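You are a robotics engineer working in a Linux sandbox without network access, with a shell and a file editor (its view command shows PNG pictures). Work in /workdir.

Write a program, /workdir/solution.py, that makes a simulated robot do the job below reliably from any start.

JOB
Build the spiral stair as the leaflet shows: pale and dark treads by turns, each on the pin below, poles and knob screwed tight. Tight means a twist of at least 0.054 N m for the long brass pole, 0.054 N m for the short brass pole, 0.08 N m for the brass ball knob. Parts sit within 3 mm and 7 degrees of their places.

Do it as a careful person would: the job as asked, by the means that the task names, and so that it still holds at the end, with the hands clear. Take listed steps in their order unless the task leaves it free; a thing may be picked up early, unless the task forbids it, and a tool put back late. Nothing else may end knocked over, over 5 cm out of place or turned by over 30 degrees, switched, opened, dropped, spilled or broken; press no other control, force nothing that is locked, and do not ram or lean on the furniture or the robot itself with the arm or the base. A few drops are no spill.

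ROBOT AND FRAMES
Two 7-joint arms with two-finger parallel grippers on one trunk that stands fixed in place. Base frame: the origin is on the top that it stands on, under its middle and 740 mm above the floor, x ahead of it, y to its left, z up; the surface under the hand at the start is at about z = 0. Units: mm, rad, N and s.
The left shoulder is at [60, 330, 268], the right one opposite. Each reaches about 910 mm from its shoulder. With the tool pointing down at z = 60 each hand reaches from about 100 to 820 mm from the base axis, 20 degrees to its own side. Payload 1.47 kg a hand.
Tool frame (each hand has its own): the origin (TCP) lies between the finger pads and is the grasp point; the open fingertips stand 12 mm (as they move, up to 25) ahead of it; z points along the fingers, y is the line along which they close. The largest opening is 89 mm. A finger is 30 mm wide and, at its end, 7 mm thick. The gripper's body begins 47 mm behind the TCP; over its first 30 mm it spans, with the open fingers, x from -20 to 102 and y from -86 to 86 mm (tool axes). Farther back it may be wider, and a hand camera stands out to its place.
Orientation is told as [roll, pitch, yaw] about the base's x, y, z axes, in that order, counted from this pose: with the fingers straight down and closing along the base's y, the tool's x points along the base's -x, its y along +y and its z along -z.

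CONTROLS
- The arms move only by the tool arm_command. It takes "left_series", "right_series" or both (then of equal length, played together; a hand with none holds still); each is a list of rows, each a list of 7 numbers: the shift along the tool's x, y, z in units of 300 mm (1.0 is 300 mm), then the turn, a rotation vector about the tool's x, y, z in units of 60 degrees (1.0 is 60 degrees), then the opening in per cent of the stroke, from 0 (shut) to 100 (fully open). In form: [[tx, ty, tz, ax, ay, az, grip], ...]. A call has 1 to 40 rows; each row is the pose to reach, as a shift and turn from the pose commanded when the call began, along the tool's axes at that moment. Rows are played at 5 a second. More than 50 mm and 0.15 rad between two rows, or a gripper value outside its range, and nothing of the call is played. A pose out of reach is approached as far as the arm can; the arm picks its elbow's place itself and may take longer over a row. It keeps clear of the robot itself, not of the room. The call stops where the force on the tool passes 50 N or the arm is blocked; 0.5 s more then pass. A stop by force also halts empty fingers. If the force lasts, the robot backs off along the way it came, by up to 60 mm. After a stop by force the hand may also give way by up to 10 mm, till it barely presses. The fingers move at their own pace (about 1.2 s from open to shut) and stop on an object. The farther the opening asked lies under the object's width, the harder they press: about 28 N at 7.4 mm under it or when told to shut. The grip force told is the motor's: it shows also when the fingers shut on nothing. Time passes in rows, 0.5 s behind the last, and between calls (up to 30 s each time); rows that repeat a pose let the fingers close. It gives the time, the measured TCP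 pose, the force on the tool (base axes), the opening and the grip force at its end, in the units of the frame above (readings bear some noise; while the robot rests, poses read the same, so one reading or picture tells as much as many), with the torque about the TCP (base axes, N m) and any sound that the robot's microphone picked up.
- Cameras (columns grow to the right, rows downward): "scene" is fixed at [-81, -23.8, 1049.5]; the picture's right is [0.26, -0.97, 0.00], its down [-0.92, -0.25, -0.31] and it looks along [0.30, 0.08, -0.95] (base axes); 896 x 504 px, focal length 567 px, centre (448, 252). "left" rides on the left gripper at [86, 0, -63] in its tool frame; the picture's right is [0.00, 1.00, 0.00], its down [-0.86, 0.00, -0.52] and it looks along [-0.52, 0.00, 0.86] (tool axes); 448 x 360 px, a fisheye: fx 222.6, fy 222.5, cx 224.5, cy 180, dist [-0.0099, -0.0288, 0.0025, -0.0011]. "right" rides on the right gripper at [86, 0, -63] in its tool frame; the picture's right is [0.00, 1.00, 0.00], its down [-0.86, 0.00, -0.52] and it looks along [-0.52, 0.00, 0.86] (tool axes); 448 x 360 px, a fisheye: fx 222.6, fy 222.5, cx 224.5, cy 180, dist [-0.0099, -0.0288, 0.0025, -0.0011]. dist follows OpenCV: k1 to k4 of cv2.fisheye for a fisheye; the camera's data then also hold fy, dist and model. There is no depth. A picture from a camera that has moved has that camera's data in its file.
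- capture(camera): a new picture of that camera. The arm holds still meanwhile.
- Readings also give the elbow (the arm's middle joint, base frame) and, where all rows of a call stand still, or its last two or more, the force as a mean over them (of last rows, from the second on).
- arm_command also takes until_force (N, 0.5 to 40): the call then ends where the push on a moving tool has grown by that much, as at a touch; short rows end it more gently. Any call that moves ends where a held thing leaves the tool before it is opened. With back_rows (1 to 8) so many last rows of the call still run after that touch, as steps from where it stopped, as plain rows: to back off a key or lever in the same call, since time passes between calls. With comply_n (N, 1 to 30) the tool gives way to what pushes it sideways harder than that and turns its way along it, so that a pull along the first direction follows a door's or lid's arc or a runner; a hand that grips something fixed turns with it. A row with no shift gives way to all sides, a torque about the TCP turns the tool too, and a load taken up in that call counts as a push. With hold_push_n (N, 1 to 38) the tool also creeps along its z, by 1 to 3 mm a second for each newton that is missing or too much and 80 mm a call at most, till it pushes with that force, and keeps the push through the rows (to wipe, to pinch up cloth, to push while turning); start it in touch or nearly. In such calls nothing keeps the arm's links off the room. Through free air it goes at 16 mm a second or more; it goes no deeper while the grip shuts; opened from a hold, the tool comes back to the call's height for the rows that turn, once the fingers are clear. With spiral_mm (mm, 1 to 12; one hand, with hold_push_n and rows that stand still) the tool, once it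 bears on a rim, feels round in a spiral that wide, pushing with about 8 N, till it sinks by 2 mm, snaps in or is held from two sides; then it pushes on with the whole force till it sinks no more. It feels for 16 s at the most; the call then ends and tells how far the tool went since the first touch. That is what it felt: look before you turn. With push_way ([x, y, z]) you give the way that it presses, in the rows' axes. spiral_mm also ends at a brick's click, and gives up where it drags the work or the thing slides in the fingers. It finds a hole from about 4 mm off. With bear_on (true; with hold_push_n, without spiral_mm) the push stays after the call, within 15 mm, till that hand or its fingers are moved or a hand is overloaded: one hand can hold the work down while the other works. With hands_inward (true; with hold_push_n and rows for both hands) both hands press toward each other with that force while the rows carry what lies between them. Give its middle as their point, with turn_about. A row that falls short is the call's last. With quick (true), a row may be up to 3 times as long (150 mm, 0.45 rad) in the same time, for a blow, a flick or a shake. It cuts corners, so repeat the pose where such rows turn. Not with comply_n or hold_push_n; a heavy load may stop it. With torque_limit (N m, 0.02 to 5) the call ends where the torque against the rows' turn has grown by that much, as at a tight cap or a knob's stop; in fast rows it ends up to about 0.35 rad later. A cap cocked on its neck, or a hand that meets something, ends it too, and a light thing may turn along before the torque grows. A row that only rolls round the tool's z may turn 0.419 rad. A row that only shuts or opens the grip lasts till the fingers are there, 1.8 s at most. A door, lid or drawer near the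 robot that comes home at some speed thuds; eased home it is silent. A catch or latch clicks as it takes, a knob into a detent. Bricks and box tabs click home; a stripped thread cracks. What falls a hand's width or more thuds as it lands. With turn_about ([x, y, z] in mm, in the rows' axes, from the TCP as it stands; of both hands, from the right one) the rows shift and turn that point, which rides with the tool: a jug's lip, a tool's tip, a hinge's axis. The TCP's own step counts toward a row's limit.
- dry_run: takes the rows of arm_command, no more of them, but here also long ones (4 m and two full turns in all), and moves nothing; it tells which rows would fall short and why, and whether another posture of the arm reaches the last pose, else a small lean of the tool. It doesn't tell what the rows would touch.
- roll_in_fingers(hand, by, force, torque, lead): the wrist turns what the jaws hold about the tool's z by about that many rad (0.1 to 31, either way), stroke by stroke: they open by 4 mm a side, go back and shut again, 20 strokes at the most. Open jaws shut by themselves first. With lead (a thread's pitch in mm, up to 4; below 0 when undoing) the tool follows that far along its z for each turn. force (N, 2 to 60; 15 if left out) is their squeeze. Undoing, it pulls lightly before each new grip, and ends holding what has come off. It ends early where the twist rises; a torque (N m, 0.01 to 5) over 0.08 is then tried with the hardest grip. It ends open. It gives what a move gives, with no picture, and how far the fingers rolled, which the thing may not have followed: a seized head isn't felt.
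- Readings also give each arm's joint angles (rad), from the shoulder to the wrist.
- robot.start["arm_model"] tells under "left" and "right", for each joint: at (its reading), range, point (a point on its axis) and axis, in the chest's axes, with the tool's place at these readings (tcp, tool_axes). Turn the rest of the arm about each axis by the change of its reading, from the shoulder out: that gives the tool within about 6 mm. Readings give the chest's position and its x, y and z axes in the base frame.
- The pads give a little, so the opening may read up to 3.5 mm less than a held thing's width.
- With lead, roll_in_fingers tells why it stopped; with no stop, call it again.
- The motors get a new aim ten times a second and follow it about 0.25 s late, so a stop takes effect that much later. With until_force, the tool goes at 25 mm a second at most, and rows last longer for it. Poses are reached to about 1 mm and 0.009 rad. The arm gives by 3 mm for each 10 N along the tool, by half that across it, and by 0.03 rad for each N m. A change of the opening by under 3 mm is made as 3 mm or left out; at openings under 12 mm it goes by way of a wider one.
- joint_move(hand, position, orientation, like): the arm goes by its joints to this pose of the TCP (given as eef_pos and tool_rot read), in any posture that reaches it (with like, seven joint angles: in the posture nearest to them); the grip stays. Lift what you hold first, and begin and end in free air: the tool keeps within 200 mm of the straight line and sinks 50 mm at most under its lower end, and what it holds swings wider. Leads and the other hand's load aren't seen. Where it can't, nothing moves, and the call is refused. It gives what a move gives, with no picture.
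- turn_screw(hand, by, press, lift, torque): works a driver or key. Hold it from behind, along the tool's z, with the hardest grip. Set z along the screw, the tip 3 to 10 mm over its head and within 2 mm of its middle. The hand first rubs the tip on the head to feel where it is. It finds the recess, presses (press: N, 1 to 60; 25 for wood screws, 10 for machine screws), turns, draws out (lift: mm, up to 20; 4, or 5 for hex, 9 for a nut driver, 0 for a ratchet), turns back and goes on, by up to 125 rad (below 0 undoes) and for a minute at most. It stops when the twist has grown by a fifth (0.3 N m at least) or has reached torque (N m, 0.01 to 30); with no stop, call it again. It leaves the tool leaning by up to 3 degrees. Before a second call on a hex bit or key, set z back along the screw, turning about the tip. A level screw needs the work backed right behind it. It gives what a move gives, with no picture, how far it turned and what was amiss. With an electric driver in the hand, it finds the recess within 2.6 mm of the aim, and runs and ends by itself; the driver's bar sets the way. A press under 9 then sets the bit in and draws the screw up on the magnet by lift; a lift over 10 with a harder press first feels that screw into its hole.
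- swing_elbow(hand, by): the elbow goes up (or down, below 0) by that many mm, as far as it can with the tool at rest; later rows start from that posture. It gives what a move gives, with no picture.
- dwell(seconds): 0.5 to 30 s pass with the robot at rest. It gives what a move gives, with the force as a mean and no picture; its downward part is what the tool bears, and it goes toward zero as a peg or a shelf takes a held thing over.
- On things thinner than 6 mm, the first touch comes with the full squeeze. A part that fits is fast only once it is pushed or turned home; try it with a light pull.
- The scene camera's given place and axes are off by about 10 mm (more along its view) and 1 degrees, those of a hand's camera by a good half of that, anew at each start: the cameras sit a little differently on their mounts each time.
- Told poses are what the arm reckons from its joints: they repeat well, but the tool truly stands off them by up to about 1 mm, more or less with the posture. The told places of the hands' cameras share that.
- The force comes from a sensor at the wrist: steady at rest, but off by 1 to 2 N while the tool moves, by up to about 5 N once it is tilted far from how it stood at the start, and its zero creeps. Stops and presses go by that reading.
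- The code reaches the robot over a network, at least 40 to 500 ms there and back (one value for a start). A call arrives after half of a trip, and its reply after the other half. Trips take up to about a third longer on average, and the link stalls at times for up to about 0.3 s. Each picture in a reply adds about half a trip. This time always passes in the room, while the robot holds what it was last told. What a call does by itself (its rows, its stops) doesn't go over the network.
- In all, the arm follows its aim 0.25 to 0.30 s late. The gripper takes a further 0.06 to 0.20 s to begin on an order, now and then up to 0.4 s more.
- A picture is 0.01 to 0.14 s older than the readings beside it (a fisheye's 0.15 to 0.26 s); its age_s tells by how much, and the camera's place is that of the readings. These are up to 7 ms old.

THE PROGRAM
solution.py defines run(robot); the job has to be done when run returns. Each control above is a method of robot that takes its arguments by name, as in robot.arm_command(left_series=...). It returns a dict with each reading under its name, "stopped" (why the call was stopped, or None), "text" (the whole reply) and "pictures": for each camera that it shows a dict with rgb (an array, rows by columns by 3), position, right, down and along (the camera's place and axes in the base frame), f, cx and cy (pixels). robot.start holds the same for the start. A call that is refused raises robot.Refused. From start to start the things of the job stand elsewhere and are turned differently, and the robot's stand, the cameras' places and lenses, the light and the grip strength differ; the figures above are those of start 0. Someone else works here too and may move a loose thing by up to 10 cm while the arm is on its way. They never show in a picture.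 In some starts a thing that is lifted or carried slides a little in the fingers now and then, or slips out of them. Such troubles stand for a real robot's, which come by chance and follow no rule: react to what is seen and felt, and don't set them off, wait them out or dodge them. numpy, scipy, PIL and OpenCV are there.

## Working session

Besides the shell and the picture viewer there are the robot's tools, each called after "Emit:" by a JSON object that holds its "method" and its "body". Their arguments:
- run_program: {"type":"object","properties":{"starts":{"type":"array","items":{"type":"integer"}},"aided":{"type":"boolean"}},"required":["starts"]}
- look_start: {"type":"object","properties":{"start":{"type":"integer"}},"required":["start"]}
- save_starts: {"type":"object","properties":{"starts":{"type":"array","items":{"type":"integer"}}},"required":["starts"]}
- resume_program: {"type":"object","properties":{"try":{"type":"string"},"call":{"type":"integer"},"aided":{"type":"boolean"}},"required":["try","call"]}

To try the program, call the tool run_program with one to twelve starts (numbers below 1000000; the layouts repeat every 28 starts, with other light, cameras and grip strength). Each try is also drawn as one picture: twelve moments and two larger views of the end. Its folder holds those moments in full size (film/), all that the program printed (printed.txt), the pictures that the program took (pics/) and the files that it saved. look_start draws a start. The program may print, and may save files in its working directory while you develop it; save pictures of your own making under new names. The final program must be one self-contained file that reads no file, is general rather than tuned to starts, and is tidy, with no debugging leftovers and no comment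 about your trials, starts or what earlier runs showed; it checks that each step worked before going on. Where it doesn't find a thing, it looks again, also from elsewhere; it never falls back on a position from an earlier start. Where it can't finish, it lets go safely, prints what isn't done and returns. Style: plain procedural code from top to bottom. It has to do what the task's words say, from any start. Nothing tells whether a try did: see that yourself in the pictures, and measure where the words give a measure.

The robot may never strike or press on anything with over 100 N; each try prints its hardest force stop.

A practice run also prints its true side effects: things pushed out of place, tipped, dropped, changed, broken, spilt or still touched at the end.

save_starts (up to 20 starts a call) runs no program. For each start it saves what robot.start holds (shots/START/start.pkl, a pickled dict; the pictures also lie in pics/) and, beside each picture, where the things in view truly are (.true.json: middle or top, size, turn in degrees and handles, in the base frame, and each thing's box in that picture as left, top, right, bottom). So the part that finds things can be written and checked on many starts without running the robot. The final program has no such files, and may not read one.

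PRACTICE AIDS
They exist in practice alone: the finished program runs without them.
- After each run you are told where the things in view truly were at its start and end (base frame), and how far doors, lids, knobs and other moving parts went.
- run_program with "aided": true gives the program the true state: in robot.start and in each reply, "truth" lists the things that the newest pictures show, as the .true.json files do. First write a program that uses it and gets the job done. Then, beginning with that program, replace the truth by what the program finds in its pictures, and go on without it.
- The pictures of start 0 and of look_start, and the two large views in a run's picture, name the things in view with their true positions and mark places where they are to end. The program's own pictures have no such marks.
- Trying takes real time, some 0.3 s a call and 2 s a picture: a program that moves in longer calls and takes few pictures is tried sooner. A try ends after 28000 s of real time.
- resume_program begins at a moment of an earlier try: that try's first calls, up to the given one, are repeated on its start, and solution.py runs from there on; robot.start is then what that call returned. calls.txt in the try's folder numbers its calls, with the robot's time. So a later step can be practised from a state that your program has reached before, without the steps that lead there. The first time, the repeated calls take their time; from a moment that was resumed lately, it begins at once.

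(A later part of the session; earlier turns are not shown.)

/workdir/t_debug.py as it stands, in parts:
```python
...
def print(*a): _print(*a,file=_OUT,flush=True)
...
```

```bash
cd /workdir; awk '/tread 2 is on/{f=1} f{print} /tread 5 is on/{exit}' runs/028_start46/debug.txt | cut -c1-150 | head -120
```

```text
tread 2 is on
  [196] choose tread 3: [329.9, 170.0, 8.8] y-14.3 l0.3 0.3s left y-150 l26 w24
  [207] pick_up [329.5, 170.3, 9.4] y-14.5 l1.0 q0.86 w24.0
  [214] see_load q0.92/0.92 d[1.4, -0.2, 0.5] r[0.2, -0.0, 0.2] w24.0
  [214] line_up stair [325.0, 21.1, 10.0] y0.2 l0.0 axis [325.8, 21.0, 73.0] tool [339.5, 29.4, 102.9] y30.4 l154.0
  [218] feel True off [0.3, -0.5, 4.8] F[-0.6, -0.1, -0.3] w24.0
  [221] feel True off [0.5, 0.1, 4.1] F[-0.3, 0.2, -0.6] w23.6
  [224] feel False off [-1.0, -0.7, 1.4] F[0.6, -2.1, 0.9] w23.6
  [225] feel True off [-1.8, 0.4, 66.5] F[-0.6, 0.3, -0.3] w23.6
tread 3: it sticks on the pole; lining it up again
  [229] see_load q0.86/0.86 d[1.8, 0.2, -0.4] r[-0.0, 6.2, -2.1] w23.6
  [229] line_up stair [324.1, 21.8, 10.0] y0.7 l0.0 axis [324.5, 21.3, 73.0] tool [336.7, 28.6, 103.5] y28.9 l160.2
  [233] feel False off [-0.2, -0.1, -0.2] F[-0.1, -0.2, -0.2] w23.6
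  [236] feel True off [-0.0, -0.5, 5.0] F[-0.8, 0.4, 0.3] w23.6
  [238] feel True off [0.2, -0.2, 4.9] F[-1.1, -0.5, 0.4] w23.6
  [240] feel True off [-0.1, -0.2, 5.0] F[-1.0, -0.6, 0.2] w23.6
  [242] feel True off [-0.2, -0.2, 4.9] F[-1.3, -0.7, 0.5] w23.6
  [244] feel True off [-0.1, 0.1, 4.9] F[-1.8, -2.4, 0.5] w23.6
tread 3: it does not go down on its pin
  [248] see_load q0.96/0.96 d[0.5, -0.3, -0.1] r[0.1, 1.4, -0.2] w23.6
  [251] feel True off [-0.1, 0.3, 6.3] F[-0.4, 0.1, 0.2] w23.6
  [291] take_stock True 9v 13s stair [324.8, 21.8, 10.0] y1.4 l0.0 tre0.89P tre0.89P tre0.85P tre0.81D tre0.79D tre0.76D tre0.72D tre0.72P lan0.68 tre
  [291] choose tread 3: [341.9, -128.7, 10.4] y-179.6 l0.2 0.1s right y-180 l26 w24
  [303] pick_up [341.7, -128.9, 10.3] y-179.9 l0.4 q0.91 w24.0
  [307] see_load q0.82/0.84 d[0.1, -1.3, 0.4] r[-0.3, -0.3, 0.4] w24.0
  [307] line_up stair [325.3, 20.2, 10.0] y-0.9 l0.0 axis [324.8, 20.1, 73.0] tool [339.7, 21.3, 103.2] y-0.6 l153.5
  [311] feel False off [-0.3, -0.1, 0.2] F[-0.3, 0.7, 0.5] w24.0
  [314] feel True off [0.3, 0.2, 4.3] F[-0.5, 0.2, 1.7] w24.0
  [317] check_seated q0.77 d[-0.4, 0.4, 1.6] r[-0.2, -1.9, -0.4]
tread 3 is on
  [317] choose tread 4: [330.9, -230.7, 10.3] y-14.4 l0.3 0.6s right y150 l26 w24
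  [328] pick_up [331.3, -230.8, 9.7] y-14.4 l0.2 q0.78 w23.6
  [335] see_load q0.73/0.79 d[-1.8, -1.6, -1.0] r[-0.2, -0.2, 0.3] w23.6
  [335] line_up stair [325.5, 20.8, 10.0] y-1.0 l0.0 axis [324.8, 19.9, 90.0] tool [337.8, 21.4, 120.4] y-0.6 l154.0
  [339] feel False off [0.4, -0.2, 0.4] F[-0.4, 0.4, 0.6] w23.6
  [342] feel True off [0.3, 0.3, 4.5] F[-0.3, 0.1, 1.7] w23.6
  [345] check_seated q0.68 d[0.1, -0.2, 0.8] r[-0.3, -0.4, 0.3]
tread 4 is on
  [345] choose tread 5: [454.4, 161.6, 7.5] y5.6 l0.5 0.3s left y-165 l26 w24
  [359] pick_up [452.5, 161.6, 9.4] y5.6 l0.6 q0.87 w24.0
  [365] see_load q0.96/0.96 d[1.1, -0.2, -0.1] r[-0.3, -0.0, 0.1] w24.0
  [365] line_up stair [325.1, 23.0, 10.0] y-0.1 l0.0 axis [325.1, 22.1, 107.0] tool [328.6, 37.3, 136.7] y75.3 l153.9
  [369] feel False off [-0.3, -0.2, 0.1] F[0.2, -0.6, -0.7] w24.0
  [372] feel True off [0.3, -0.2, 5.1] F[-0.5, 0.1, 0.6] w24.0
  [374] feel True off [0.0, -0.2, 5.4] F[-0.3, -0.3, 0.2] w24.0
  [376] feel True off [-0.2, -0.0, 5.6] F[0.1, -0.2, 0.8] w24.0
  [378] feel True off [-0.2, -0.1, 5.5] F[-0.1, -0.4, 0.5] w24.0
  [380] feel True off [0.0, -0.1, 5.6] F[0.1, -0.4, 1.0] w24.0
tread 5: it does not go down on its pin; lining it up again
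  [384] see_load q0.94/0.94 d[-0.0, 0.1, 0.1] r[0.2, 2.4, 0.1] w24.0
  [384] line_up stair [324.8, 23.4, 10.0] y-0.3 l0.0 axis [324.7, 22.2, 107.0] tool [328.3, 36.1, 137.4] y75.0 l156.3
  [388] feel False off [-0.3, 0.2, -0.5] F[0.0, 0.2, -0.6] w24.0
  [391] feel True off [0.5, 0.1, 5.1] F[-0.1, 0.3, 0.2] w24.0
  [393] feel True off [-0.3, 0.4, 5.2] F[-0.4, 0.7, 0.6] w24.0
  [395] feel True off [0.4, -0.1, 5.5] F[-0.2, 0.0, 0.4] w24.0
  [397] feel True off [0.4, 0.3, 5.3] F[-0.1, 0.2, 0.6] w24.0
  [399] feel True off [-0.1, 0.2, 5.4] F[0.1, -0.1, 0.6] w24.0
tread 5: it does not go down on its pin
  [403] see_load q0.94/0.94 d[0.7, 0.1, 0.2] r[-0.0, 2.1, 0.1] w24.0
  [406] feel True off [0.2, -0.2, 5.9] F[-0.1, 0.4, -0.2] w24.0
  [446] take_stock True 9v 13s stair [324.1, 21.5, 10.0] y0.6 l0.0 tre0.88P tre0.88P tre0.81P tre0.78D tre0.72D lan0.71 tre0.69D tre0.62P sho0.55 kno0
  [446] choose tread 5: [335.4, -132.5, 9.9] y-134.7 l0.1 0.2s right y-165 l26 w24
  [460] pick_up [335.6, -133.0, 10.2] y-134.9 l0.5 q0.86 w24.0
  [464] see_load q0.89/0.90 d[0.5, -1.9, 0.6] r[-0.6, 0.1, 1.0] w24.0
  [464] line_up stair [326.1, 21.8, 10.0] y-0.3 l0.0 axis [325.8, 20.9, 107.0] tool [327.4, 36.0, 137.4] y76.0 l153.9
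  [468] feel True off [0.4, 0.4, 4.2] F[-0.1, 0.1, 0.4] w24.0
  [471] feel True off [-0.2, -0.1, 4.8] F[-0.6, -0.4, 1.1] w24.0
  [474] feel True off [0.0, -0.0, 4.2] F[-0.2, -0.2, 0.6] w24.0
  [477] feel False off [0.1, -0.5, 0.6] F[2.2, -0.6, 0.1] w24.0
  [480] feel True off [0.1, -0.3, 4.9] F[-0.9, -0.2, 1.7] w24.0
  [482] feel True off [0.2, -0.6, 5.2] F[-0.3, -0.4, 2.0] w24.0
  [484] feel True off [0.1, -0.3, 5.7] F[-0.3, -1.2, 0.9] w24.0
  [486] feel True off [-0.1, -0.2, 5.6] F[0.2, -1.2, 1.3] w24.0
  [488] feel True off [0.1, -0.7, 5.9] F[-0.4, -0.8, 1.2] w24.0
tread 5: it does not go down on its pin; lining it up again
  [492] see_load q0.88/0.88 d[0.9, 0.2, 0.1] r[-0.0, 2.1, 0.2] w24.0
  [492] line_up stair [325.9, 22.6, 10.0] y-0.2 l0.0 axis [325.6, 21.3, 107.0] tool [327.3, 36.0, 137.7] y76.3 l156.0
  [496] feel True off [0.3, 0.1, 4.3] F[-0.1, -0.6, 1.6] w24.0
  [499] feel True off [-0.6, -0.1, 4.4] F[-0.5, -0.1, 1.3] w24.0
  [502] feel True off [0.2, -0.4, 4.7] F[-0.3, 0.0, 0.7] w24.0
  [505] feel True off [0.9, -0.2, 4.1] F[0.0, -0.3, 1.6] w24.0
  [508] feel True off [0.8, 0.6, 4.2] F[1.6, -0.2, 1.7] w24.0
  [511] feel True off [0.0, 0.4, 4.4] F[3.3, 2.5, -1.5] w24.0
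  [514] feel False off [-0.6, 0.2, 0.3] F[1.3, 2.4, 2.3] w24.0
  [517] feel True off [-0.7, -0.1, 5.2] F[0.0, -0.6, 1.5] w24.0
  [519] feel True off [-0.5, -0.0, 5.4] F[-0.4, 0.1, 1.6] w24.0
  [521] feel True off [-0.8, -0.3, 5.5] F[-0.2, -0.2, 1.9] w24.0
  [523] feel True off [-0.2, -0.3, 5.7] F[-1.0, -0.5, 1.7] w24.0
  [525] feel True off [-0.4, -0.1, 5.7] F[-2.2, -2.4, 1.7] w24.0
tread 5: it does not go down on its pin
    530 joint_move ['time: 1115.1', 'heard: thud', 'stopped (right hand): the held thing left the tool; the commanded pose is now the measured one'] [
    SOUND 530 joint_move ['heard: thud']
tread 5: the tread slipped out of the fingers
  [567] take_stock True 9v 14s stair [324.2, 22.4, 10.0] y-0.5 l0.0 tre0.89P tre0.87P tre0.79D tre0.76P tre0.74D lan0.73 tre0.68D tre0.58P sho0.54 kno
  [567] choose tread 5: [329.0, -187.8, 9.8] y67.1 l0.8 0.2s right y-165 l26 w24
  [578] pick_up [328.7, -187.3, 10.1] y67.0 l0.8 q0.87 w24.0
    580 joint_move ['time: 1204.8', 'heard: thud', 'stopped (right hand): the held thing left the tool; the commanded pose is now the measured one'] [
    SOUND 580 joint_move ['heard: thud']
tread 5: the tread slipped out of the fingers
  [617] take_stock True 9v 12s stair [324.2, 22.1, 10.0] y-0.5 l0.0 tre0.89P tre0.88P tre0.87P tre0.76D tre0.73D lan0.71 tre0.70D tre0.58P sho0.56 kno
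  [617] choose tread 5: [288.4, -146.9, 8.7] y25.4 l0.5 0.3s left y165 l26 w24
  [627] pick_up [287.3, -145.3, 9.3] y25.4 l0.7 q0.90 w24.0
  [634] see_load q0.94/0.94 d[1.2, 0.0, -0.1] r[-0.2, -0.3, -0.1] w24.0
  [634] line_up stair [324.3, 22.4, 10.0] y1.0 l0.0 axis [325.2, 22.8, 107.0] tool [336.0, 34.3, 136.4] y46.0 l153.7
  [638] feel True off [0.2, -0.7, 4.7] F[-0.5, 0.3, 0.7] w24.0
  [641] feel True off [-0.4, -0.1, 5.4] F[-0.9, 0.5, 0.2] w24.0
  [644] feel True off [0.2, -0.1, 5.8] F[-0.9, -0.2, 0.7] w24.0
  [647] feel True off [0.4, -0.5, 4.7] F[-0.4, -0.2, 0.3] w24.0
  [650] feel False off [0.5, 0.3, 1.3] F[1.2, -3.3, 1.5] w24.0
  [653] feel True off [0.2, 1.4, 5.4] F[-0.4, 0.4, 1.2] w24.0
  [655] feel True off [0.0, 0.4, 6.0] F[0.6, 3.0, 0.4] w24.0
  [657] feel True off [-0.2, 0.4, 7.5] F[0.8, 3.2, -0.6] w24.0
  [659] feel True off [-0.0, 0.1, 7.6] F[0.4, 3.5, 0.8] w24.0
  [661] feel True off [-0.3, 0.1, 7.6] F[0.8, 3.3, 0.3] w24.0
tread 5: it does not go down on its pin; lining it up again
  [665] see_load q0.95/0.95 d[-0.1, 0.3, 0.5] r[-0.2, 0.4, 0.2] w24.0
  [665] line_up stair [323.8, 22.1, 10.0] y1.1 l0.0 axis [324.5, 22.2, 107.0] tool [335.4, 33.5, 137.0] y46.4 l154.2
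  [669] feel False off [0.1, -0.3, 0.1] F[0.1, 0.0, -0.2] w24.0
  [672] feel True off [-0.0, -0.4, 4.8] F[-0.5, 0.1, 0.9] w24.0
  [674] feel True off [-0.0, 0.2, 4.9] F[-0.6, -0.3, 0.9] w24.0
```

```bash
cd /workdir; for d in runs/028_start*; do echo -n "$(basename $d): "; grep -B1 check_seated $d/debug.txt | grep feel | sed -E 's/.*off \[[^,]*, [^,]*, ([^]]*)\].*/\1/' | tr '\n' ' '; echo -n " | "; grep check_seated $d/debug.txt | sed -E 's/.* d\[[^,]*, [^,]*, ([^]]*)\].*/\1/' | tr '\n' ' '; echo; done; awk '/tread 1 is on/{f=0} /long pole is on/{f=1} f{print}' runs/028_start46/debug.txt | cut -c1-150;  awk '/tread 2 is on/{f=0} /tread 1 is on/{f=1} f{print}' runs/028_start46/debug.txt | cut -c1-150; awk '/tread 5 is on/{f=0} /\[674\]/{f=1} f{print}' runs/028_start46/debug.txt | cut -c1-150; ls runs/028_start46
```

```text
028_start31: 3.2 3.0 3.8 3.8 2.0 2.8 2.7 2.6 3.2 2.5 2.6 2.1  | -0.1 -0.9 -0.1 0.4 -0.2 -0.7 -0.0 0.0 1.0 0.1 -0.4 -0.3 
028_start32: 3.0 3.4 4.1 3.7 4.3 2.5 4.2 2.5 3.3 3.4 3.1 3.0  | -0.0 -1.1 0.2 0.2 1.5 0.1 3.2 -0.2 -0.5 0.2 0.1 -0.2 
028_start34: 3.1 2.9 3.1 3.4 3.3 3.0 2.8 2.1 0.9 3.6 3.0 2.7  | -0.1 -1.2 -0.2 -0.7 0.2 0.0 -1.1 -0.9 0.4 -0.4 0.3 -0.2 
028_start35: 2.8 2.7 2.7 3.5 3.8 3.1 2.9 2.5 2.7 3.0 2.6 2.7  | -0.1 -0.4 0.1 -0.5 1.0 -0.1 0.9 -1.1 0.5 -0.1 0.3 -0.9 
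028_start37: 2.9 2.0 3.1 3.0 2.7 2.0 1.3 2.3 2.4 2.1 2.1 2.4  | 0.6 -0.7 0.2 -0.3 -0.7 -1.6 -0.0 -0.4 1.7 0.4 -0.0 -0.6 
028_start38: 2.6 2.6 4.2 3.2 3.9 3.7 3.9 3.3 2.6 2.9 2.9 3.9  | -0.5 -1.3 -0.2 -0.7 0.2 -0.4 -0.3 0.3 -0.3 -0.2 0.0 0.0 
028_start40: 3.0 3.1 3.1 3.0 3.8 3.6 2.7 1.7 2.7 2.0 2.6 1.9  | -0.8 -0.5 1.1 -0.4 0.3 -0.2 1.6 -0.7 1.8 -0.4 -0.0 -0.2 
028_start41: 3.3 2.9 3.6 3.6 3.4 3.5 3.4 2.6 2.3 3.4 2.6 2.7  | -0.3 -1.6 -0.4 0.1 0.1 0.1 0.6 -0.4 -0.4 1.5 -0.4 -0.4 
028_start44: 2.7 3.0 3.9 3.5 3.5 3.3 3.4 2.9 3.3 2.6  | -0.6 0.7 -1.0 0.3 -0.3 -0.5 1.0 0.2 -0.4 1.1 
028_start45: 3.0 2.5 2.9 4.5 3.0 2.1 3.5 2.0 3.9 3.2 3.0 3.0  | 0.1 -0.6 -0.1 0.3 1.1 -0.6 1.0 -0.9 2.4 0.2 0.8 0.2 
028_start46: 3.2 2.7 4.3 4.5 4.3 3.8 3.1 2.8 3.0 2.7 2.7 3.5  | 1.6 -1.6 1.6 0.8 -0.5 -1.7 -0.3 -0.7 2.1 0.0 0.3 0.3 
028_start47: 1.4 1.3 2.5 1.8 2.2 3.6 1.9 1.3 3.1 2.3 0.7 1.5  | 0.3 -1.5 0.1 -1.0 0.0 -0.3 -2.0 -3.1 1.3 0.7 -0.7 -1.8 
long pole is on
  [127] choose tread 1: [330.9, -131.1, 10.1] y-14.6 l1.6 0.3s right y-180 l26 w24
  [140] pick_up [331.0, -130.9, 10.1] y-14.5 l0.7 q0.85 w24.0
  [147] see_load q0.88/0.89 d[-1.7, -0.4, -0.8] r[-0.2, -0.7, -0.5] w24.0
  [147] line_up stair [325.6, 18.5, 10.0] y0.2 l0.0 axis [325.3, 18.6, 39.0] tool [332.3, 7.5, 69.1] y-60.2 l153.2
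  [151] feel True off [0.1, 0.2, 4.5] F[-0.7, 0.7, 1.0] w24.0
  [154] feel True off [0.0, 0.0, 5.7] F[-0.7, 0.8, 0.8] w24.0
  [157] feel True off [-0.1, -0.4, 5.0] F[-0.6, 0.4, 1.1] w24.0
  [160] feel False off [0.1, -0.2, 0.0] F[-0.2, 0.5, 0.2] w24.0
  [163] feel True off [-0.1, -0.3, 3.2] F[0.1, 0.5, 1.1] w24.0
  [166] check_seated q0.81 d[0.2, 1.0, 1.6] r[-1.7, -2.1, -0.4]
tread 1 is on
  [166] choose tread 2: [224.7, 169.6, 9.8] y-14.5 l0.7 0.2s left y-135 l26 w24
  [179] pick_up [224.5, 170.6, 9.5] y-14.6 l0.5 q0.83 w23.6
  [186] see_load q0.81/0.81 d[1.5, 0.0, 0.2] r[-0.1, 0.1, 0.1] w23.6
  [186] line_up stair [323.9, 20.4, 10.0] y0.0 l0.0 axis [324.3, 20.1, 56.0] tool [339.6, 24.3, 85.8] y15.3 l153.9
  [190] feel False off [0.0, -0.2, 0.4] F[0.1, 0.0, -0.2] w23.6
  [193] feel True off [-0.1, 0.1, 2.7] F[-0.2, 0.4, 0.3] w23.6
  [196] check_seated q0.62 d[-0.1, 0.3, -1.6] r[-1.1, -0.5, 0.0]
  [674] feel True off [-0.0, 0.2, 4.9] F[-0.6, -0.3, 0.9] w24.0
  [676] feel True off [-0.0, -0.1, 5.1] F[-0.6, -0.2, 1.1] w24.0
  [678] feel True off [-0.0, -0.3, 5.3] F[-0.4, 0.0, 0.9] w24.0
  [680] feel True off [-0.1, -0.0, 5.1] F[-0.4, -0.1, 0.9] w24.0
tread 5: it does not go down on its pin
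  [684] see_load q0.95/0.95 d[0.6, -0.2, 0.2] r[-0.3, 2.2, -0.2] w24.0
  [687] feel True off [-0.2, -0.0, 5.5] F[0.0, 0.0, 0.3] w24.0
  [726] take_stock True 9v 14s stair [324.3, 21.7, 10.0] y0.3 l0.0 tre0.88P tre0.88P tre0.80P tre0.78D lan0.72 tre0.72D tre0.70D tre0.62P sho0.54 kno0
  [726] choose tread 5: [335.8, -132.2, 9.5] y-135.1 l0.6 0.1s left y-165 l26 w24
  [735] pick_up [334.6, -131.3, 9.5] y-134.9 l0.7 q0.86 w24.0
  [739] see_load q0.95/0.95 d[-0.4, 0.2, -0.3] r[-0.1, -0.2, -0.2] w24.0
  [739] line_up stair [324.5, 23.3, 10.0] y-0.2 l0.0 axis [324.4, 22.1, 107.0] tool [328.2, 35.5, 137.4] y74.7 l154.0
  [743] feel False off [0.5, 0.0, -0.0] F[0.1, 0.0, -0.3] w24.0
  [746] feel True off [0.4, -0.1, 4.8] F[-0.3, -0.5, 0.8] w24.0
  [748] feel True off [0.0, 0.3, 4.3] F[0.0, -0.2, -0.5] w24.0
  [751] check_seated q0.74 d[-0.6, -0.7, -0.5] r[1.3, -0.1, 2.7]
calls.txt
debug.txt
film
film.png
log.pkl
pics
printed.txt
solution.py
```

```bash
cd /workdir; cat > tr.py <<'E'
import sys,pickle,numpy as np
run=sys.argv[1]; lo,hi=int(sys.argv[2]),int(sys.argv[3])
L=pickle.load(open(f'runs/{run}/log.pkl','rb'))
for e in L:
    if e.get('truth') and lo<=e['n']<=hi and e['where'][-2] in ('line_up','mount'):
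        T=e['truth']
        if len(sys.argv)>4: print(T[:3]); break
        px,py=e['state']['built'][0]['pose'][0][:2]
        out=[]
        for t in T:
            m=t.get('middle') or t.get('top')
            if np.hypot(m[0]-px,m[1]-py)<80: out.append((m[2],f"{t['name'][:9]} {m} y{t.get('turn')} t{t.get('tilt','')}"))
        print(e['n'],e['where'][-2]); [print('     ',o[1]) for o in sorted(out)]
E
python tr.py 028_start46 360 400 x
```

```text
[{'name': 'pale maple tread', 'centre': [159.0, -231.0, 32.0], 'size': [80.0, 55.0, 65.0], 'yaw': 179.0, 'tilt': 0, 'foot_top_z': [0.0, 65.0]}, {'name': 'dark walnut tread', 'centre': [291.0, 21.0, 87.0], 'size': [80.0, 55.0, 65.0], 'yaw': 151.0, 'tilt': 3, 'foot_top_z': [52.0, 122.0]}, {'name': 'pale maple tread', 'centre': [296.0, 37.0, 71.0], 'size': [80.0, 55.0, 65.0], 'yaw': 120.0, 'tilt': 3, 'foot_top_z': [37.0, 105.0]}]
```

```bash
cd /workdir; cat > tr.py <<'E'
import sys,pickle,numpy as np
run=sys.argv[1]; lo,hi=int(sys.argv[2]),int(sys.argv[3])
L=pickle.load(open(f'runs/{run}/log.pkl','rb'))
for e in L:
    if e.get('truth') and lo<=e['n']<=hi and e['where'][-2] in ('line_up','mount'):
        T=e['truth']
        px,py=e['state']['built'][0]['pose'][0][:2]
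        out=[]
        for t in T:
            m=t['centre']
            if np.hypot(m[0]-px,m[1]-py)<50 and 'pole' not in t['name']: out.append((m[2],f"{t['name'][:4]}{[int(v) for v in m]}y{t['yaw']:.0f}t{t['tilt']}"))
        print(e['n'],e['where'][-2],' '.join(o[1] for o in sorted(out)))
E
python tr.py 028_start46 140 800
```

```text
147 line_up slat[325, 20, 29]y-90t0
166 mount slat[325, 20, 29]y-90t0 pale[296, 36, 71]y120t3
186 line_up slat[325, 20, 29]y-90t0 pale[296, 36, 71]y120t3
196 mount slat[325, 20, 29]y-90t0 pale[297, 36, 71]y120t2 dark[292, 20, 88]y150t2
214 line_up slat[325, 20, 29]y-90t0 pale[297, 36, 71]y120t2 dark[292, 20, 88]y150t2
229 line_up slat[324, 21, 29]y-90t0 pale[296, 37, 71]y120t3 dark[291, 21, 87]y151t3
307 line_up slat[325, 21, 29]y-90t0 pale[296, 37, 71]y120t3 dark[291, 21, 87]y151t3
317 mount slat[325, 21, 29]y-90t0 pale[296, 37, 71]y120t3 dark[291, 21, 87]y151t3 pale[297, 6, 107]y179t3
335 line_up slat[325, 21, 29]y-90t0 pale[296, 37, 71]y120t3 dark[291, 21, 87]y151t3 pale[297, 6, 107]y179t3
345 mount slat[325, 21, 29]y-90t0 pale[296, 37, 71]y120t3 dark[291, 21, 87]y151t3 pale[297, 6, 107]y178t4 dark[308, -7, 123]y-151t3
365 line_up slat[325, 21, 29]y-90t0 pale[296, 37, 71]y120t3 dark[291, 21, 87]y151t3 pale[297, 6, 107]y178t3 dark[308, -7, 123]y-151t3
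384 line_up slat[324, 22, 29]y-90t0 pale[296, 38, 71]y120t3 dark[291, 21, 87]y151t3 pale[297, 6, 107]y178t3 dark[308, -6, 123]y-151t3
464 line_up slat[324, 22, 29]y-90t0 pale[296, 38, 71]y120t3 dark[291, 21, 87]y151t3 pale[297, 6, 107]y178t3 dark[308, -7, 123]y-150t3
492 line_up slat[324, 22, 29]y-90t0 pale[296, 38, 71]y120t3 dark[291, 22, 87]y151t3 pale[297, 6, 107]y178t3 dark[308, -6, 123]y-151t3
634 line_up slat[325, 22, 29]y-90t0 pale[296, 38, 71]y120t3 dark[291, 22, 87]y151t3 pale[297, 6, 107]y178t3 dark[308, -6, 123]y-151t3
665 line_up slat[324, 22, 29]y-90t0 pale[296, 38, 71]y120t3 dark[291, 21, 87]y151t3 pale[297, 6, 107]y178t3 dark[308, -6, 123]y-151t3
739 line_up slat[324, 22, 29]y-90t0 pale[296, 38, 71]y120t3 dark[291, 22, 87]y151t3 pale[297, 6, 107]y178t3 dark[308, -7, 123]y-150t3
751 mount slat[324, 22, 29]y-90t0 pale[296, 38, 71]y121t2 dark[292, 21, 88]y152t2 pale[296, 5, 105]y-178t2 dark[308, -6, 122]y-148t2 pale[325, -11, 139]y-118t3
771 line_up slat[324, 22, 29]y-90t0 pale[296, 38, 71]y121t2 dark[292, 21, 88]y152t2 pale[296, 5, 105]y-178t2 dark[308, -6, 122]y-148t2 pale[325, -11, 139]y-118t3
781 mount slat[324, 22, 29]y-90t0 pale[297, 38, 71]y120t2 dark[292, 22, 88]y151t2 pale[296, 6, 104]y-179t2 dark[308, -6, 121]y-149t2 pale[324, -11, 139]y-119t2 dark[340, -7, 156]y-89t2
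```

```bash
cd /workdir; cat show.py; python tr.py 028_start47 500 760 | sed -E 's/(^[0-9]+ [a-z_]+ slat[^ ]* [^ ]* [^ ]*).* ([a-z]+\[[^]]*\][^ ]* [a-z]+\[[^]]*\][^ ]* [a-z]+\[[^]]*\][^ ]*)$/\1 .. \2/'; for d in runs/028_start*; do echo "$(basename $d): $(grep -E 'feel False' $d/debug.txt | sed -E 's/.*off \[[^,]*, [^,]*, ([^]]*)\] F\[[^,]*, [^,]*, ([^]]*)\].*/\1 \2/' | awk '$1>1.8{printf "%s/%s ",$1,$2}')"; done; sed -n 584,602p runs/028_start47/calls.txt | cut -c1-200
```

```text
"""show.py run n1 n2 ... : the logged views with what the program believed next"""
import sys; sys.path.insert(0,'/workdir')
from dev import *
S=lib(); from lib_ import *
def tt(e): return e['truth']['things'] if isinstance(e['truth'],dict) else (e['truth'] or [])
ims=[];lab=[]
for spec in sys.argv[1:]:
    r,ns=spec.split(':'); L=load_log(S,f'/workdir/runs/{r}/log.pkl')
    for n in ns.split(','):
        e=min(L,key=lambda e:abs(e['n']-int(n))); job=e['job']; arm=e['arm']; v=e['view']
        items=[(alone(p.kind),p.pose) for p in job.loose if norm(p.pose[0][:2]-arm.pose[0][:2])<120 and p.kind!=arm.held]
        if arm.held: items=[(alone(arm.held),chain(arm.pose,arm.in_hand))]
        im=full(S,v,items,scale=3); im=im[150:750,372:972]; ims.append(np.ascontiguousarray(im)); lab.append(f"{r[-7:]} {e['n']} {e['where'][-2]}")
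        print(r,e['n'],e['where'][-2],np.round(arm.pose[0]),[(t['name'][:9],t['centre'],t['yaw'],t['tilt']) for t in tt(e) if 'tilt' in t and norm(np.array(t['centre'][:2])-arm.pose[0][:2])<70][:3])
montage(ims,3,0.75 if len(ims)>2 else 1,labels=lab)
508 line_up pale[297, 37, 71]y120t1 dark[292, 21, 88]y150t2 pale[296, 4, 104]y-179t2 dark[308, -7, 121]y-149t2 pale[324, -12, 138]y-119t2 dark[340, -8, 156]y-89t2 pale[352, 4, 173]y-59t2 dark[357, 20, 190]y-30t2
518 mount pale[297, 37, 71]y120t1 dark[292, 21, 88]y150t2 pale[296, 4, 104]y-179t2 dark[308, -8, 121]y-149t2 pale[324, -12, 138]y-119t2 dark[340, -8, 156]y-89t2 pale[352, 4, 173]y-59t2 dark[357, 20, 190]y-29t2 pale[353, 36, 207]y1t2
531 line_up pale[297, 37, 71]y120t1 dark[292, 21, 88]y150t2 pale[296, 4, 104]y-179t2 dark[308, -8, 121]y-149t2 pale[324, -12, 138]y-119t2 dark[340, -8, 156]y-89t2 pale[352, 4, 173]y-59t2 dark[357, 20, 190]y-29t2 pale[353, 36, 207]y1t2
541 mount pale[297, 37, 71]y120t0 dark[292, 21, 88]y150t2 pale[296, 4, 104]y-179t2 dark[308, -8, 121]y-149t2 pale[324, -12, 138]y-119t2 dark[340, -8, 155]y-89t2 pale[352, 4, 173]y-59t2 dark[357, 20, 190]y-29t2 pale[353, 36, 207]y1t2 dark[342, 48, 224]y30t2
584 line_up pale[297, 37, 71]y120t0 dark[292, 21, 88]y150t1 pale[297, 4, 104]y-179t2 dark[308, -8, 121]y-149t2 pale[324, -12, 138]y-119t2 dark[340, -8, 155]y-89t2 pale[352, 4, 173]y-59t2 dark[357, 20, 190]y-29t2 pale[353, 36, 207]y1t2 dark[342, 48, 224]y30t2
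605 line_up pale[297, 37, 71]y120t0 dark[292, 21, 88]y151t1 pale[296, 4, 105]y-179t2 dark[308, -8, 121]y-149t2 pale[324, -12, 138]y-119t2 dark[340, -8, 155]y-89t2 pale[352, 4, 172]y-59t2 dark[357, 20, 189]y-29t2 pale[353, 36, 207]y1t2 dark[342, 49, 224]y31t2
684 line_up pale[297, 37, 71]y121t1 dark[292, 21, 88]y151t1 pale[297, 4, 105]y-179t2 dark[308, -8, 121]y-148t2 pale[324, -12, 138]y-118t2 dark[340, -8, 155]y-89t2 pale[353, 4, 172]y-59t2 dark[357, 20, 189]y-29t2 pale[353, 37, 207]y1t2 dark[342, 49, 224]y31t2
705 line_up pale[296, 37, 71]y121t0 dark[292, 21, 88]y151t1 pale[296, 4, 105]y-179t2 dark[308, -7, 121]y-148t2 pale[324, -12, 138]y-118t2 dark[341, -8, 155]y-88t2 pale[352, 4, 172]y-58t2 dark[357, 20, 189]y-28t2 pale[353, 37, 207]y2t2 dark[341, 49, 224]y31t2
730 mount pale[297, 37, 71]y120t0 dark[292, 21, 88]y150t1 pale[297, 5, 105]y-179t1 dark[308, -7, 121]y-149t1 pale[324, -12, 138]y-119t1 dark[340, -7, 155]y-89t1 pale[352, 4, 172]y-59t1 dark[357, 20, 189]y-29t2 pale[352, 37, 206]y1t2 dark[341, 49, 223]y31t2 pale[325, 54, 241]y61t2
744 line_up pale[297, 37, 71]y120t0 dark[292, 21, 88]y150t0 pale[297, 5, 105]y-179t1 dark[308, -7, 121]y-149t1 pale[324, -12, 138]y-119t1 dark[340, -7, 155]y-89t1 pale[352, 4, 172]y-59t1 dark[357, 21, 189]y-29t2 pale[353, 37, 206]y1t2 dark[341, 49, 223]y31t2 pale[325, 54, 241]y61t2
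754 mount pale[297, 37, 71]y120t0 dark[292, 21, 88]y150t1 pale[297, 5, 105]y-180t1 dark[308, -7, 122]y-149t1 pale[324, -11, 139]y-119t1 dark[340, -7, 155]y-89t1 pale[352, 5, 172]y-59t1 dark[357, 21, 189]y-29t1 pale[353, 37, 206]y1t1 dark[341, 49, 223]y31t1 pale[325, 53, 240]y60t1 rail[295, 50, 260]y90t3
028_start31: 2.0/5.3 2.8/4.6 2.6/3.8 2.6/4.3 
028_start32: 3.3/3.1 2.5/3.6 3.3/5.0 
028_start34: 2.1/3.1 
028_start35: 2.5/3.5 2.6/3.8 2.7/4.0 
028_start37: 2.0/4.0 2.3/3.4 2.4/3.5 2.1/4.1 2.1/3.0 2.4/4.3 
028_start38: 2.6/4.3 
028_start40: 3.6/4.6 2.0/3.2 2.6/4.4 1.9/4.6 
028_start41: 2.6/4.7 2.3/4.3 
028_start44: 3.5/4.6 
028_start45: 3.0/3.9 3.6/4.1 2.9/5.0 3.0/3.8 3.2/3.6 2.1/4.0 2.0/3.6 3.2/3.7 
028_start46: 3.1/4.3 3.0/5.4 2.7/5.7 2.7/6.0 
028_start47: 2.8/4.3 2.2/5.0 1.9/3.4 2.3/5.3 3.4/3.6 3.1/3.1 3.6/3.0 2.9/2.4 3.4/3.2 3.8/3.3 3.1/3.2 3.8/3.3 3.0/3.4 3.2/3.4 3.0/3.2 3.4/3.0 3.5/3.9 3.4/3.8 3.0/2.8 2.6/2.7 
584 1323.4 s capture
585 1325.5 s arm_command
586 1327.7 s arm_command
587 1329.2 s arm_command
588 1332.0 s arm_command
589 1333.5 s arm_command
590 1334.9 s arm_command
591 1337.8 s arm_command
592 1339.2 s arm_command
593 1340.7 s arm_command
594 1343.5 s arm_command
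595 1345.0 s arm_command
596 1346.4 s arm_command
597 1349.3 s arm_command
598 1350.7 s arm_command
599 1352.2 s arm_command
600 1355.0 s arm_command
601 1356.7 s arm_command
602 1359.5 s arm_command
```

```bash
cd /workdir; awk '/tread 1 is on/{f=1} f{print} /tread 2 is on/{exit}' runs/028_start44/debug.txt | cut -c1-150; grep -h "choose tread 2:" runs/02[78]_start*/debug.txt | sed -E 's/.*s (.*)$/\1/' | awk '{print $(NF-3),$(NF-2)}' | sort | uniq -c; for d in runs/028_start{40,34,38}; do awk '/landing is on/{f=1} f{print}' $d/debug.txt | grep -v feel | cut -c1-170; awk '/landing is on/{f=1} f{print}' $d/debug.txt | grep  feel | sed -E 's/.*feel (T|F).*off \[[^,]*, [^,]*, ([^]]*)\] F\[[^,]*, [^,]*, ([^]]*)\].*/\1\2/' | tr '\n' ' '; echo; done
```

```text
tread 1 is on
  [106] choose tread 2: [225.0, 70.8, 10.1] y-15.0 l0.4 0.2s left y-165 l26 w24
  [119] pick_up [226.5, 70.6, 9.5] y-14.7 l0.6 q0.78 w23.9
  [126] see_load q0.72/0.74 d[-0.7, 1.6, -1.0] r[-0.6, 0.6, 0.2] w23.9
  [126] line_up stair [325.6, -78.4, 10.0] y0.2 l0.0 axis [326.3, -78.9, 56.0] tool [338.7, -83.4, 86.0] y-14.3 l154.6
  [130] feel True off [-0.2, -0.3, 5.0] F[-0.5, 0.5, 0.6] w23.9
  [133] feel True off [0.7, -0.2, 4.2] F[-0.4, 1.1, 0.6] w23.9
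  [136] feel False off [-0.4, -0.1, 0.5] F[0.1, -0.3, 0.2] w23.9
  [137] feel True off [-1.3, 0.2, 84.6] F[0.2, -1.6, -1.7] w23.9
tread 2: it sticks on the pole; lining it up again
  [141] see_load q0.78/0.80 d[1.5, 0.0, 0.4] r[1.2, 7.9, 1.3] w23.9
  [141] line_up stair [325.8, -78.1, 10.0] y0.3 l0.0 axis [325.7, -78.4, 56.0] tool [335.3, -82.9, 87.4] y-13.4 l162.5
  [145] feel True off [-0.2, -0.3, 4.7] F[-1.0, 1.4, 0.0] w23.9
  [148] feel True off [0.2, -0.3, 6.1] F[-0.4, 0.4, -0.1] w23.9
  [151] feel True off [-0.1, -0.5, 4.5] F[-2.0, -0.2, 0.5] w23.9
  [154] feel True off [0.3, -0.1, 4.3] F[-0.8, -1.6, -1.1] w23.9
  [157] feel False off [0.5, 0.6, 1.4] F[0.1, -2.5, 0.5] w23.9
  [158] feel True off [0.5, 1.5, 20.3] F[-0.7, -0.3, 1.1] w23.9
tread 2: it sticks on the pole
  [162] see_load q0.87/0.86 d[-0.2, -0.6, -0.3] r[-0.4, 0.4, -0.0] w23.9
  [165] feel True off [0.5, -0.4, 6.3] F[-0.5, 0.7, 0.7] w23.9
  [205] take_stock True 9v 16s stair [324.7, -78.4, 10.0] y0.1 l0.0 tre0.88P tre0.82D tre0.81D tre0.79D tre0.79P tre0.79D tre0.77P tre0.75P lan0.74 tr
  [205] choose tread 2: [338.6, -235.5, 9.4] y-179.9 l1.2 0.2s right y165 l26 w24
  [217] pick_up [338.1, -235.7, 9.4] y180.0 l0.4 q0.83 w23.9
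  [222] see_load q0.75/0.75 d[-0.6, -0.1, -0.8] r[0.2, 0.1, 0.1] w23.9
  [222] line_up stair [323.8, -78.4, 10.0] y0.2 l0.0 axis [324.3, -78.6, 56.0] tool [334.0, -88.4, 85.5] y-44.8 l154.3
  [226] feel False off [0.0, 0.1, 0.2] F[-0.3, 0.2, -0.4] w23.9
  [229] feel True off [0.2, -0.1, 3.0] F[-0.6, 0.5, 0.6] w23.9
  [232] check_seated q0.58 d[-0.3, -0.3, 0.7] r[0.3, 0.8, -0.6]
tread 2 is on
      2 left y-135
      1 left y-150
      4 left y-165
      2 right y-135
      2 right y-150
      3 right y-165
      1 right y165
landing is on
  [718] choose knob: [333.7, 265.4, 19.0] y-70.5 l81.0 5.6s left y90 l81 w31 to [275.9, 179.9, 19.0] y-0.0 l81.0 > left y180 l53 w24 to [285.8, 179.9, 10.0] y45.0 l0.0 > 
  [729] pick_up [332.4, 264.7, 19.0] y-69.9 l81.0 q0.70 w31.5
  [733] see_load q0.70/0.70 d[0.0, 0.0, 0.0] r[0.0, 0.0, 0.0] w31.5
  [746] pick_up [278.4, 182.6, 19.1] y-0.8 l81.0 q0.62 w23.2
  [750] see_load q0.61/0.62 d[0.0, 0.0, 0.0] r[0.0, 0.0, 0.0] w23.2
  [767] pick_up [284.6, 179.6, 11.8] y45.0 l0.2 q0.33 w23.2
  [771] see_load q0.63/0.33 d[0.0, 0.0, 0.0] r[0.0, 0.0, 0.0] w23.2
  [771] line_up stair [324.3, -77.4, 10.0] y0.9 l0.0 axis [324.4, -78.0, 244.0] tool [324.3, -78.0, 277.9] y0.2 l179.9
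knob: it does not go on; lining it up again
  [834] see_load q0.63/0.33 d[0.0, 0.0, 0.0] r[0.0, 0.0, 0.0] w23.2
  [834] line_up stair [324.1, -77.1, 10.0] y2.6 l0.0 axis [324.2, -78.3, 244.0] tool [324.0, -78.3, 277.9] y-0.1 l179.9
knob: it does not go on
  [898] see_load q0.63/0.33 d[0.0, 0.0, 0.0] r[0.0, 0.0, 0.0] w23.2
  [939] take_stock True 9v 13s stair [324.5, -78.0, 10.0] y4.0 l0.0 kno0.82
  [939] choose knob: [287.9, 181.0, 10.0] y0.0 l0.0 0.2s left y-0 l0 w24
  [951] pick_up [286.9, 181.4, 10.0] y0.0 l0.0 q0.69 w23.2
  [955] see_load q0.69/0.69 d[0.0, 0.0, 0.0] r[0.0, 0.0, 0.0] w23.2
  [955] line_up stair [323.8, -77.4, 10.0] y3.5 l0.0 axis [323.3, -78.3, 244.0] tool [323.7, -78.2, 278.2] y0.1 l179.7
    974 roll_in_fingers ['time: 2162.5', 'fingers rolled: 5.393', 'strokes: 4', 'stopped: the twist at the wrist rose to the torque asked for'] [323.8, -78.5, 278.1] [331
knob is on
calls 978 real 2416 robot 2169.4
T6.1 T7.8 T5.9 T8.6 T8.8 T5.9 T9.0 T6.1 T6.2 T9.0 T8.9 T8.7 T8.9 T9.0 T9.0 T6.2 T6.1 T6.3 T6.2 T9.0 T8.9 T6.2 T9.0 T6.6 T8.9 T6.3 T6.6 T6.5 T9.3 T9.3 T9.2 T9.1 T9.3 T9.3 T6.6 T6.8 T6.8 T9.4 T9.3 T9.5 T9.1 T4.5 T4.6 T4.8 T7.3 T4.6 
landing is on
  [637] choose knob: [266.0, 338.0, 19.0] y53.5 l81.0 0.7s left y180 l58 w24 to [285.0, 275.7, 10.0] y-135.0 l0.0 > left y-0 l0 w24
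  [648] pick_up [266.0, 338.7, 19.0] y55.0 l81.0 q0.65 w23.2
  [653] see_load q0.65/0.65 d[0.0, 0.0, 0.0] r[0.0, 0.0, 0.0] w23.2
  [669] pick_up [284.5, 277.6, 11.1] y-134.7 l0.2 q0.60 w23.2
  [675] see_load q0.58/0.60 d[0.0, 0.0, 0.0] r[0.0, 0.0, 0.0] w23.2
  [675] line_up stair [324.1, 21.9, 10.0] y1.1 l0.0 axis [323.7, 20.8, 244.0] tool [323.0, 20.9, 277.9] y-0.1 l179.9
knob: it does not go on; lining it up again
  [738] see_load q0.58/0.60 d[0.0, 0.0, 0.0] r[0.0, 0.0, 0.0] w23.2
  [738] line_up stair [324.4, 21.8, 10.0] y2.8 l0.0 axis [323.8, 20.8, 244.0] tool [323.2, 20.8, 277.9] y-0.1 l179.9
knob: it does not go on
  [802] see_load q0.58/0.60 d[0.0, 0.0, 0.0] r[0.0, 0.0, 0.0] w23.2
  [843] take_stock True 9v 14s stair [326.2, 21.0, 10.0] y2.6 l0.0 kno0.84
  [843] choose knob: [285.0, 276.1, 10.0] y0.0 l0.0 0.2s left y30 l0 w24
  [854] pick_up [284.3, 276.1, 10.0] y0.0 l0.0 q0.67 w23.2
  [858] see_load q0.67/0.67 d[0.0, 0.0, 0.0] r[0.0, 0.0, 0.0] w23.2
  [858] line_up stair [323.9, 22.3, 10.0] y3.0 l0.0 axis [325.2, 22.8, 244.0] tool [325.7, 22.9, 277.5] y29.9 l179.8
    883 roll_in_fingers ['time: 1964.6', 'fingers rolled: 2.304', 'strokes: 3', 'stopped: the twist at the wrist rose to the torque asked for'] [324.7, 20.7, 278.3] [330.
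knob is on
calls 887 real 2196 robot 1971.7
T7.0 T5.8 T5.9 T6.2 T5.9 T8.0 T6.0 T6.2 T6.6 T8.5 T8.9 T9.2 T8.9 T9.2 T8.9 T9.1 T8.9 T6.0 T8.1 T8.9 T6.3 T6.4 T6.8 T6.6 T8.7 T6.6 T6.7 T9.2 T6.6 T9.4 T9.5 T9.6 T9.3 T9.4 T6.8 T9.6 T7.1 T9.7 T8.5 T8.9 T7.7 T7.7 T7.7 T7.8 T6.8 T7.6 T5.2 
landing is on
  [560] choose knob: [304.3, 369.3, 19.0] y68.4 l81.0 7.7s left y-0 l81 w24 to [276.4, 272.4, 19.0] y-0.0 l81.0 > left y180 l53 w24 to [286.3, 272.4, 10.0] y-135.0 l0.0 >
  [570] pick_up [304.9, 369.8, 19.0] y68.7 l81.0 q0.67 w23.2
  [573] see_load q0.67/0.67 d[0.0, 0.0, 0.0] r[0.0, 0.0, 0.0] w23.2
  [588] pick_up [276.4, 273.1, 19.2] y0.4 l80.9 q0.60 w23.2
  [593] see_load q0.59/0.60 d[0.0, 0.0, 0.0] r[0.0, 0.0, 0.0] w23.2
  [609] pick_up [287.0, 274.7, 11.3] y-134.9 l0.2 q0.62 w23.2
  [615] see_load q0.58/0.62 d[0.0, 0.0, 0.0] r[0.0, 0.0, 0.0] w23.2
  [615] line_up stair [324.9, 22.2, 10.0] y0.2 l0.0 axis [324.3, 21.6, 244.0] tool [323.8, 21.7, 278.4] y0.1 l179.9
knob: it does not go on; lining it up again
  [678] see_load q0.58/0.62 d[0.0, 0.0, 0.0] r[0.0, 0.0, 0.0] w23.2
  [678] line_up stair [323.6, 22.4, 10.0] y1.8 l0.0 axis [323.1, 21.8, 244.0] tool [322.6, 21.9, 278.4] y0.0 l179.9
knob: it does not go on
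  [742] see_load q0.58/0.62 d[0.0, 0.0, 0.0] r[0.0, 0.0, 0.0] w23.2
  [783] take_stock True 9v 13s stair [324.4, 22.0, 10.0] y1.8 l0.0 kno0.85
  [783] choose knob: [288.4, 272.5, 10.0] y0.0 l0.0 0.2s left y-0 l0 w24
  [795] pick_up [287.9, 273.1, 10.0] y-0.0 l0.0 q0.66 w23.2
  [799] see_load q0.66/0.66 d[0.0, 0.0, 0.0] r[0.0, 0.0, 0.0] w23.2
  [799] line_up stair [323.4, 22.2, 10.0] y2.4 l0.0 axis [322.9, 21.2, 244.0] tool [323.1, 21.1, 278.2] y0.2 l179.8
    806 roll_in_fingers ['time: 1664.7', 'fingers rolled: 5.603', 'strokes: 4', 'stopped: the twist at the wrist rose to the torque asked for'] [323.6, 20.1, 278.7] [331.
knob is on
calls 810 real 1938 robot 1670.8
T6.2 T7.3 T8.8 T8.6 T8.8 T8.5 T6.0 T9.0 T8.8 T8.7 T8.9 T8.7 T8.6 T8.8 T8.7 T6.0 T5.9 T6.1 T8.8 T8.9 T8.7 T6.0 T9.0 T8.7 T8.9 T6.1 T6.2 T6.1 T9.0 T8.9 T8.9 T9.0 T9.0 T8.8 T6.2 T9.0 T6.2 T8.9 T7.9 T9.1 T8.1 T4.3 
```

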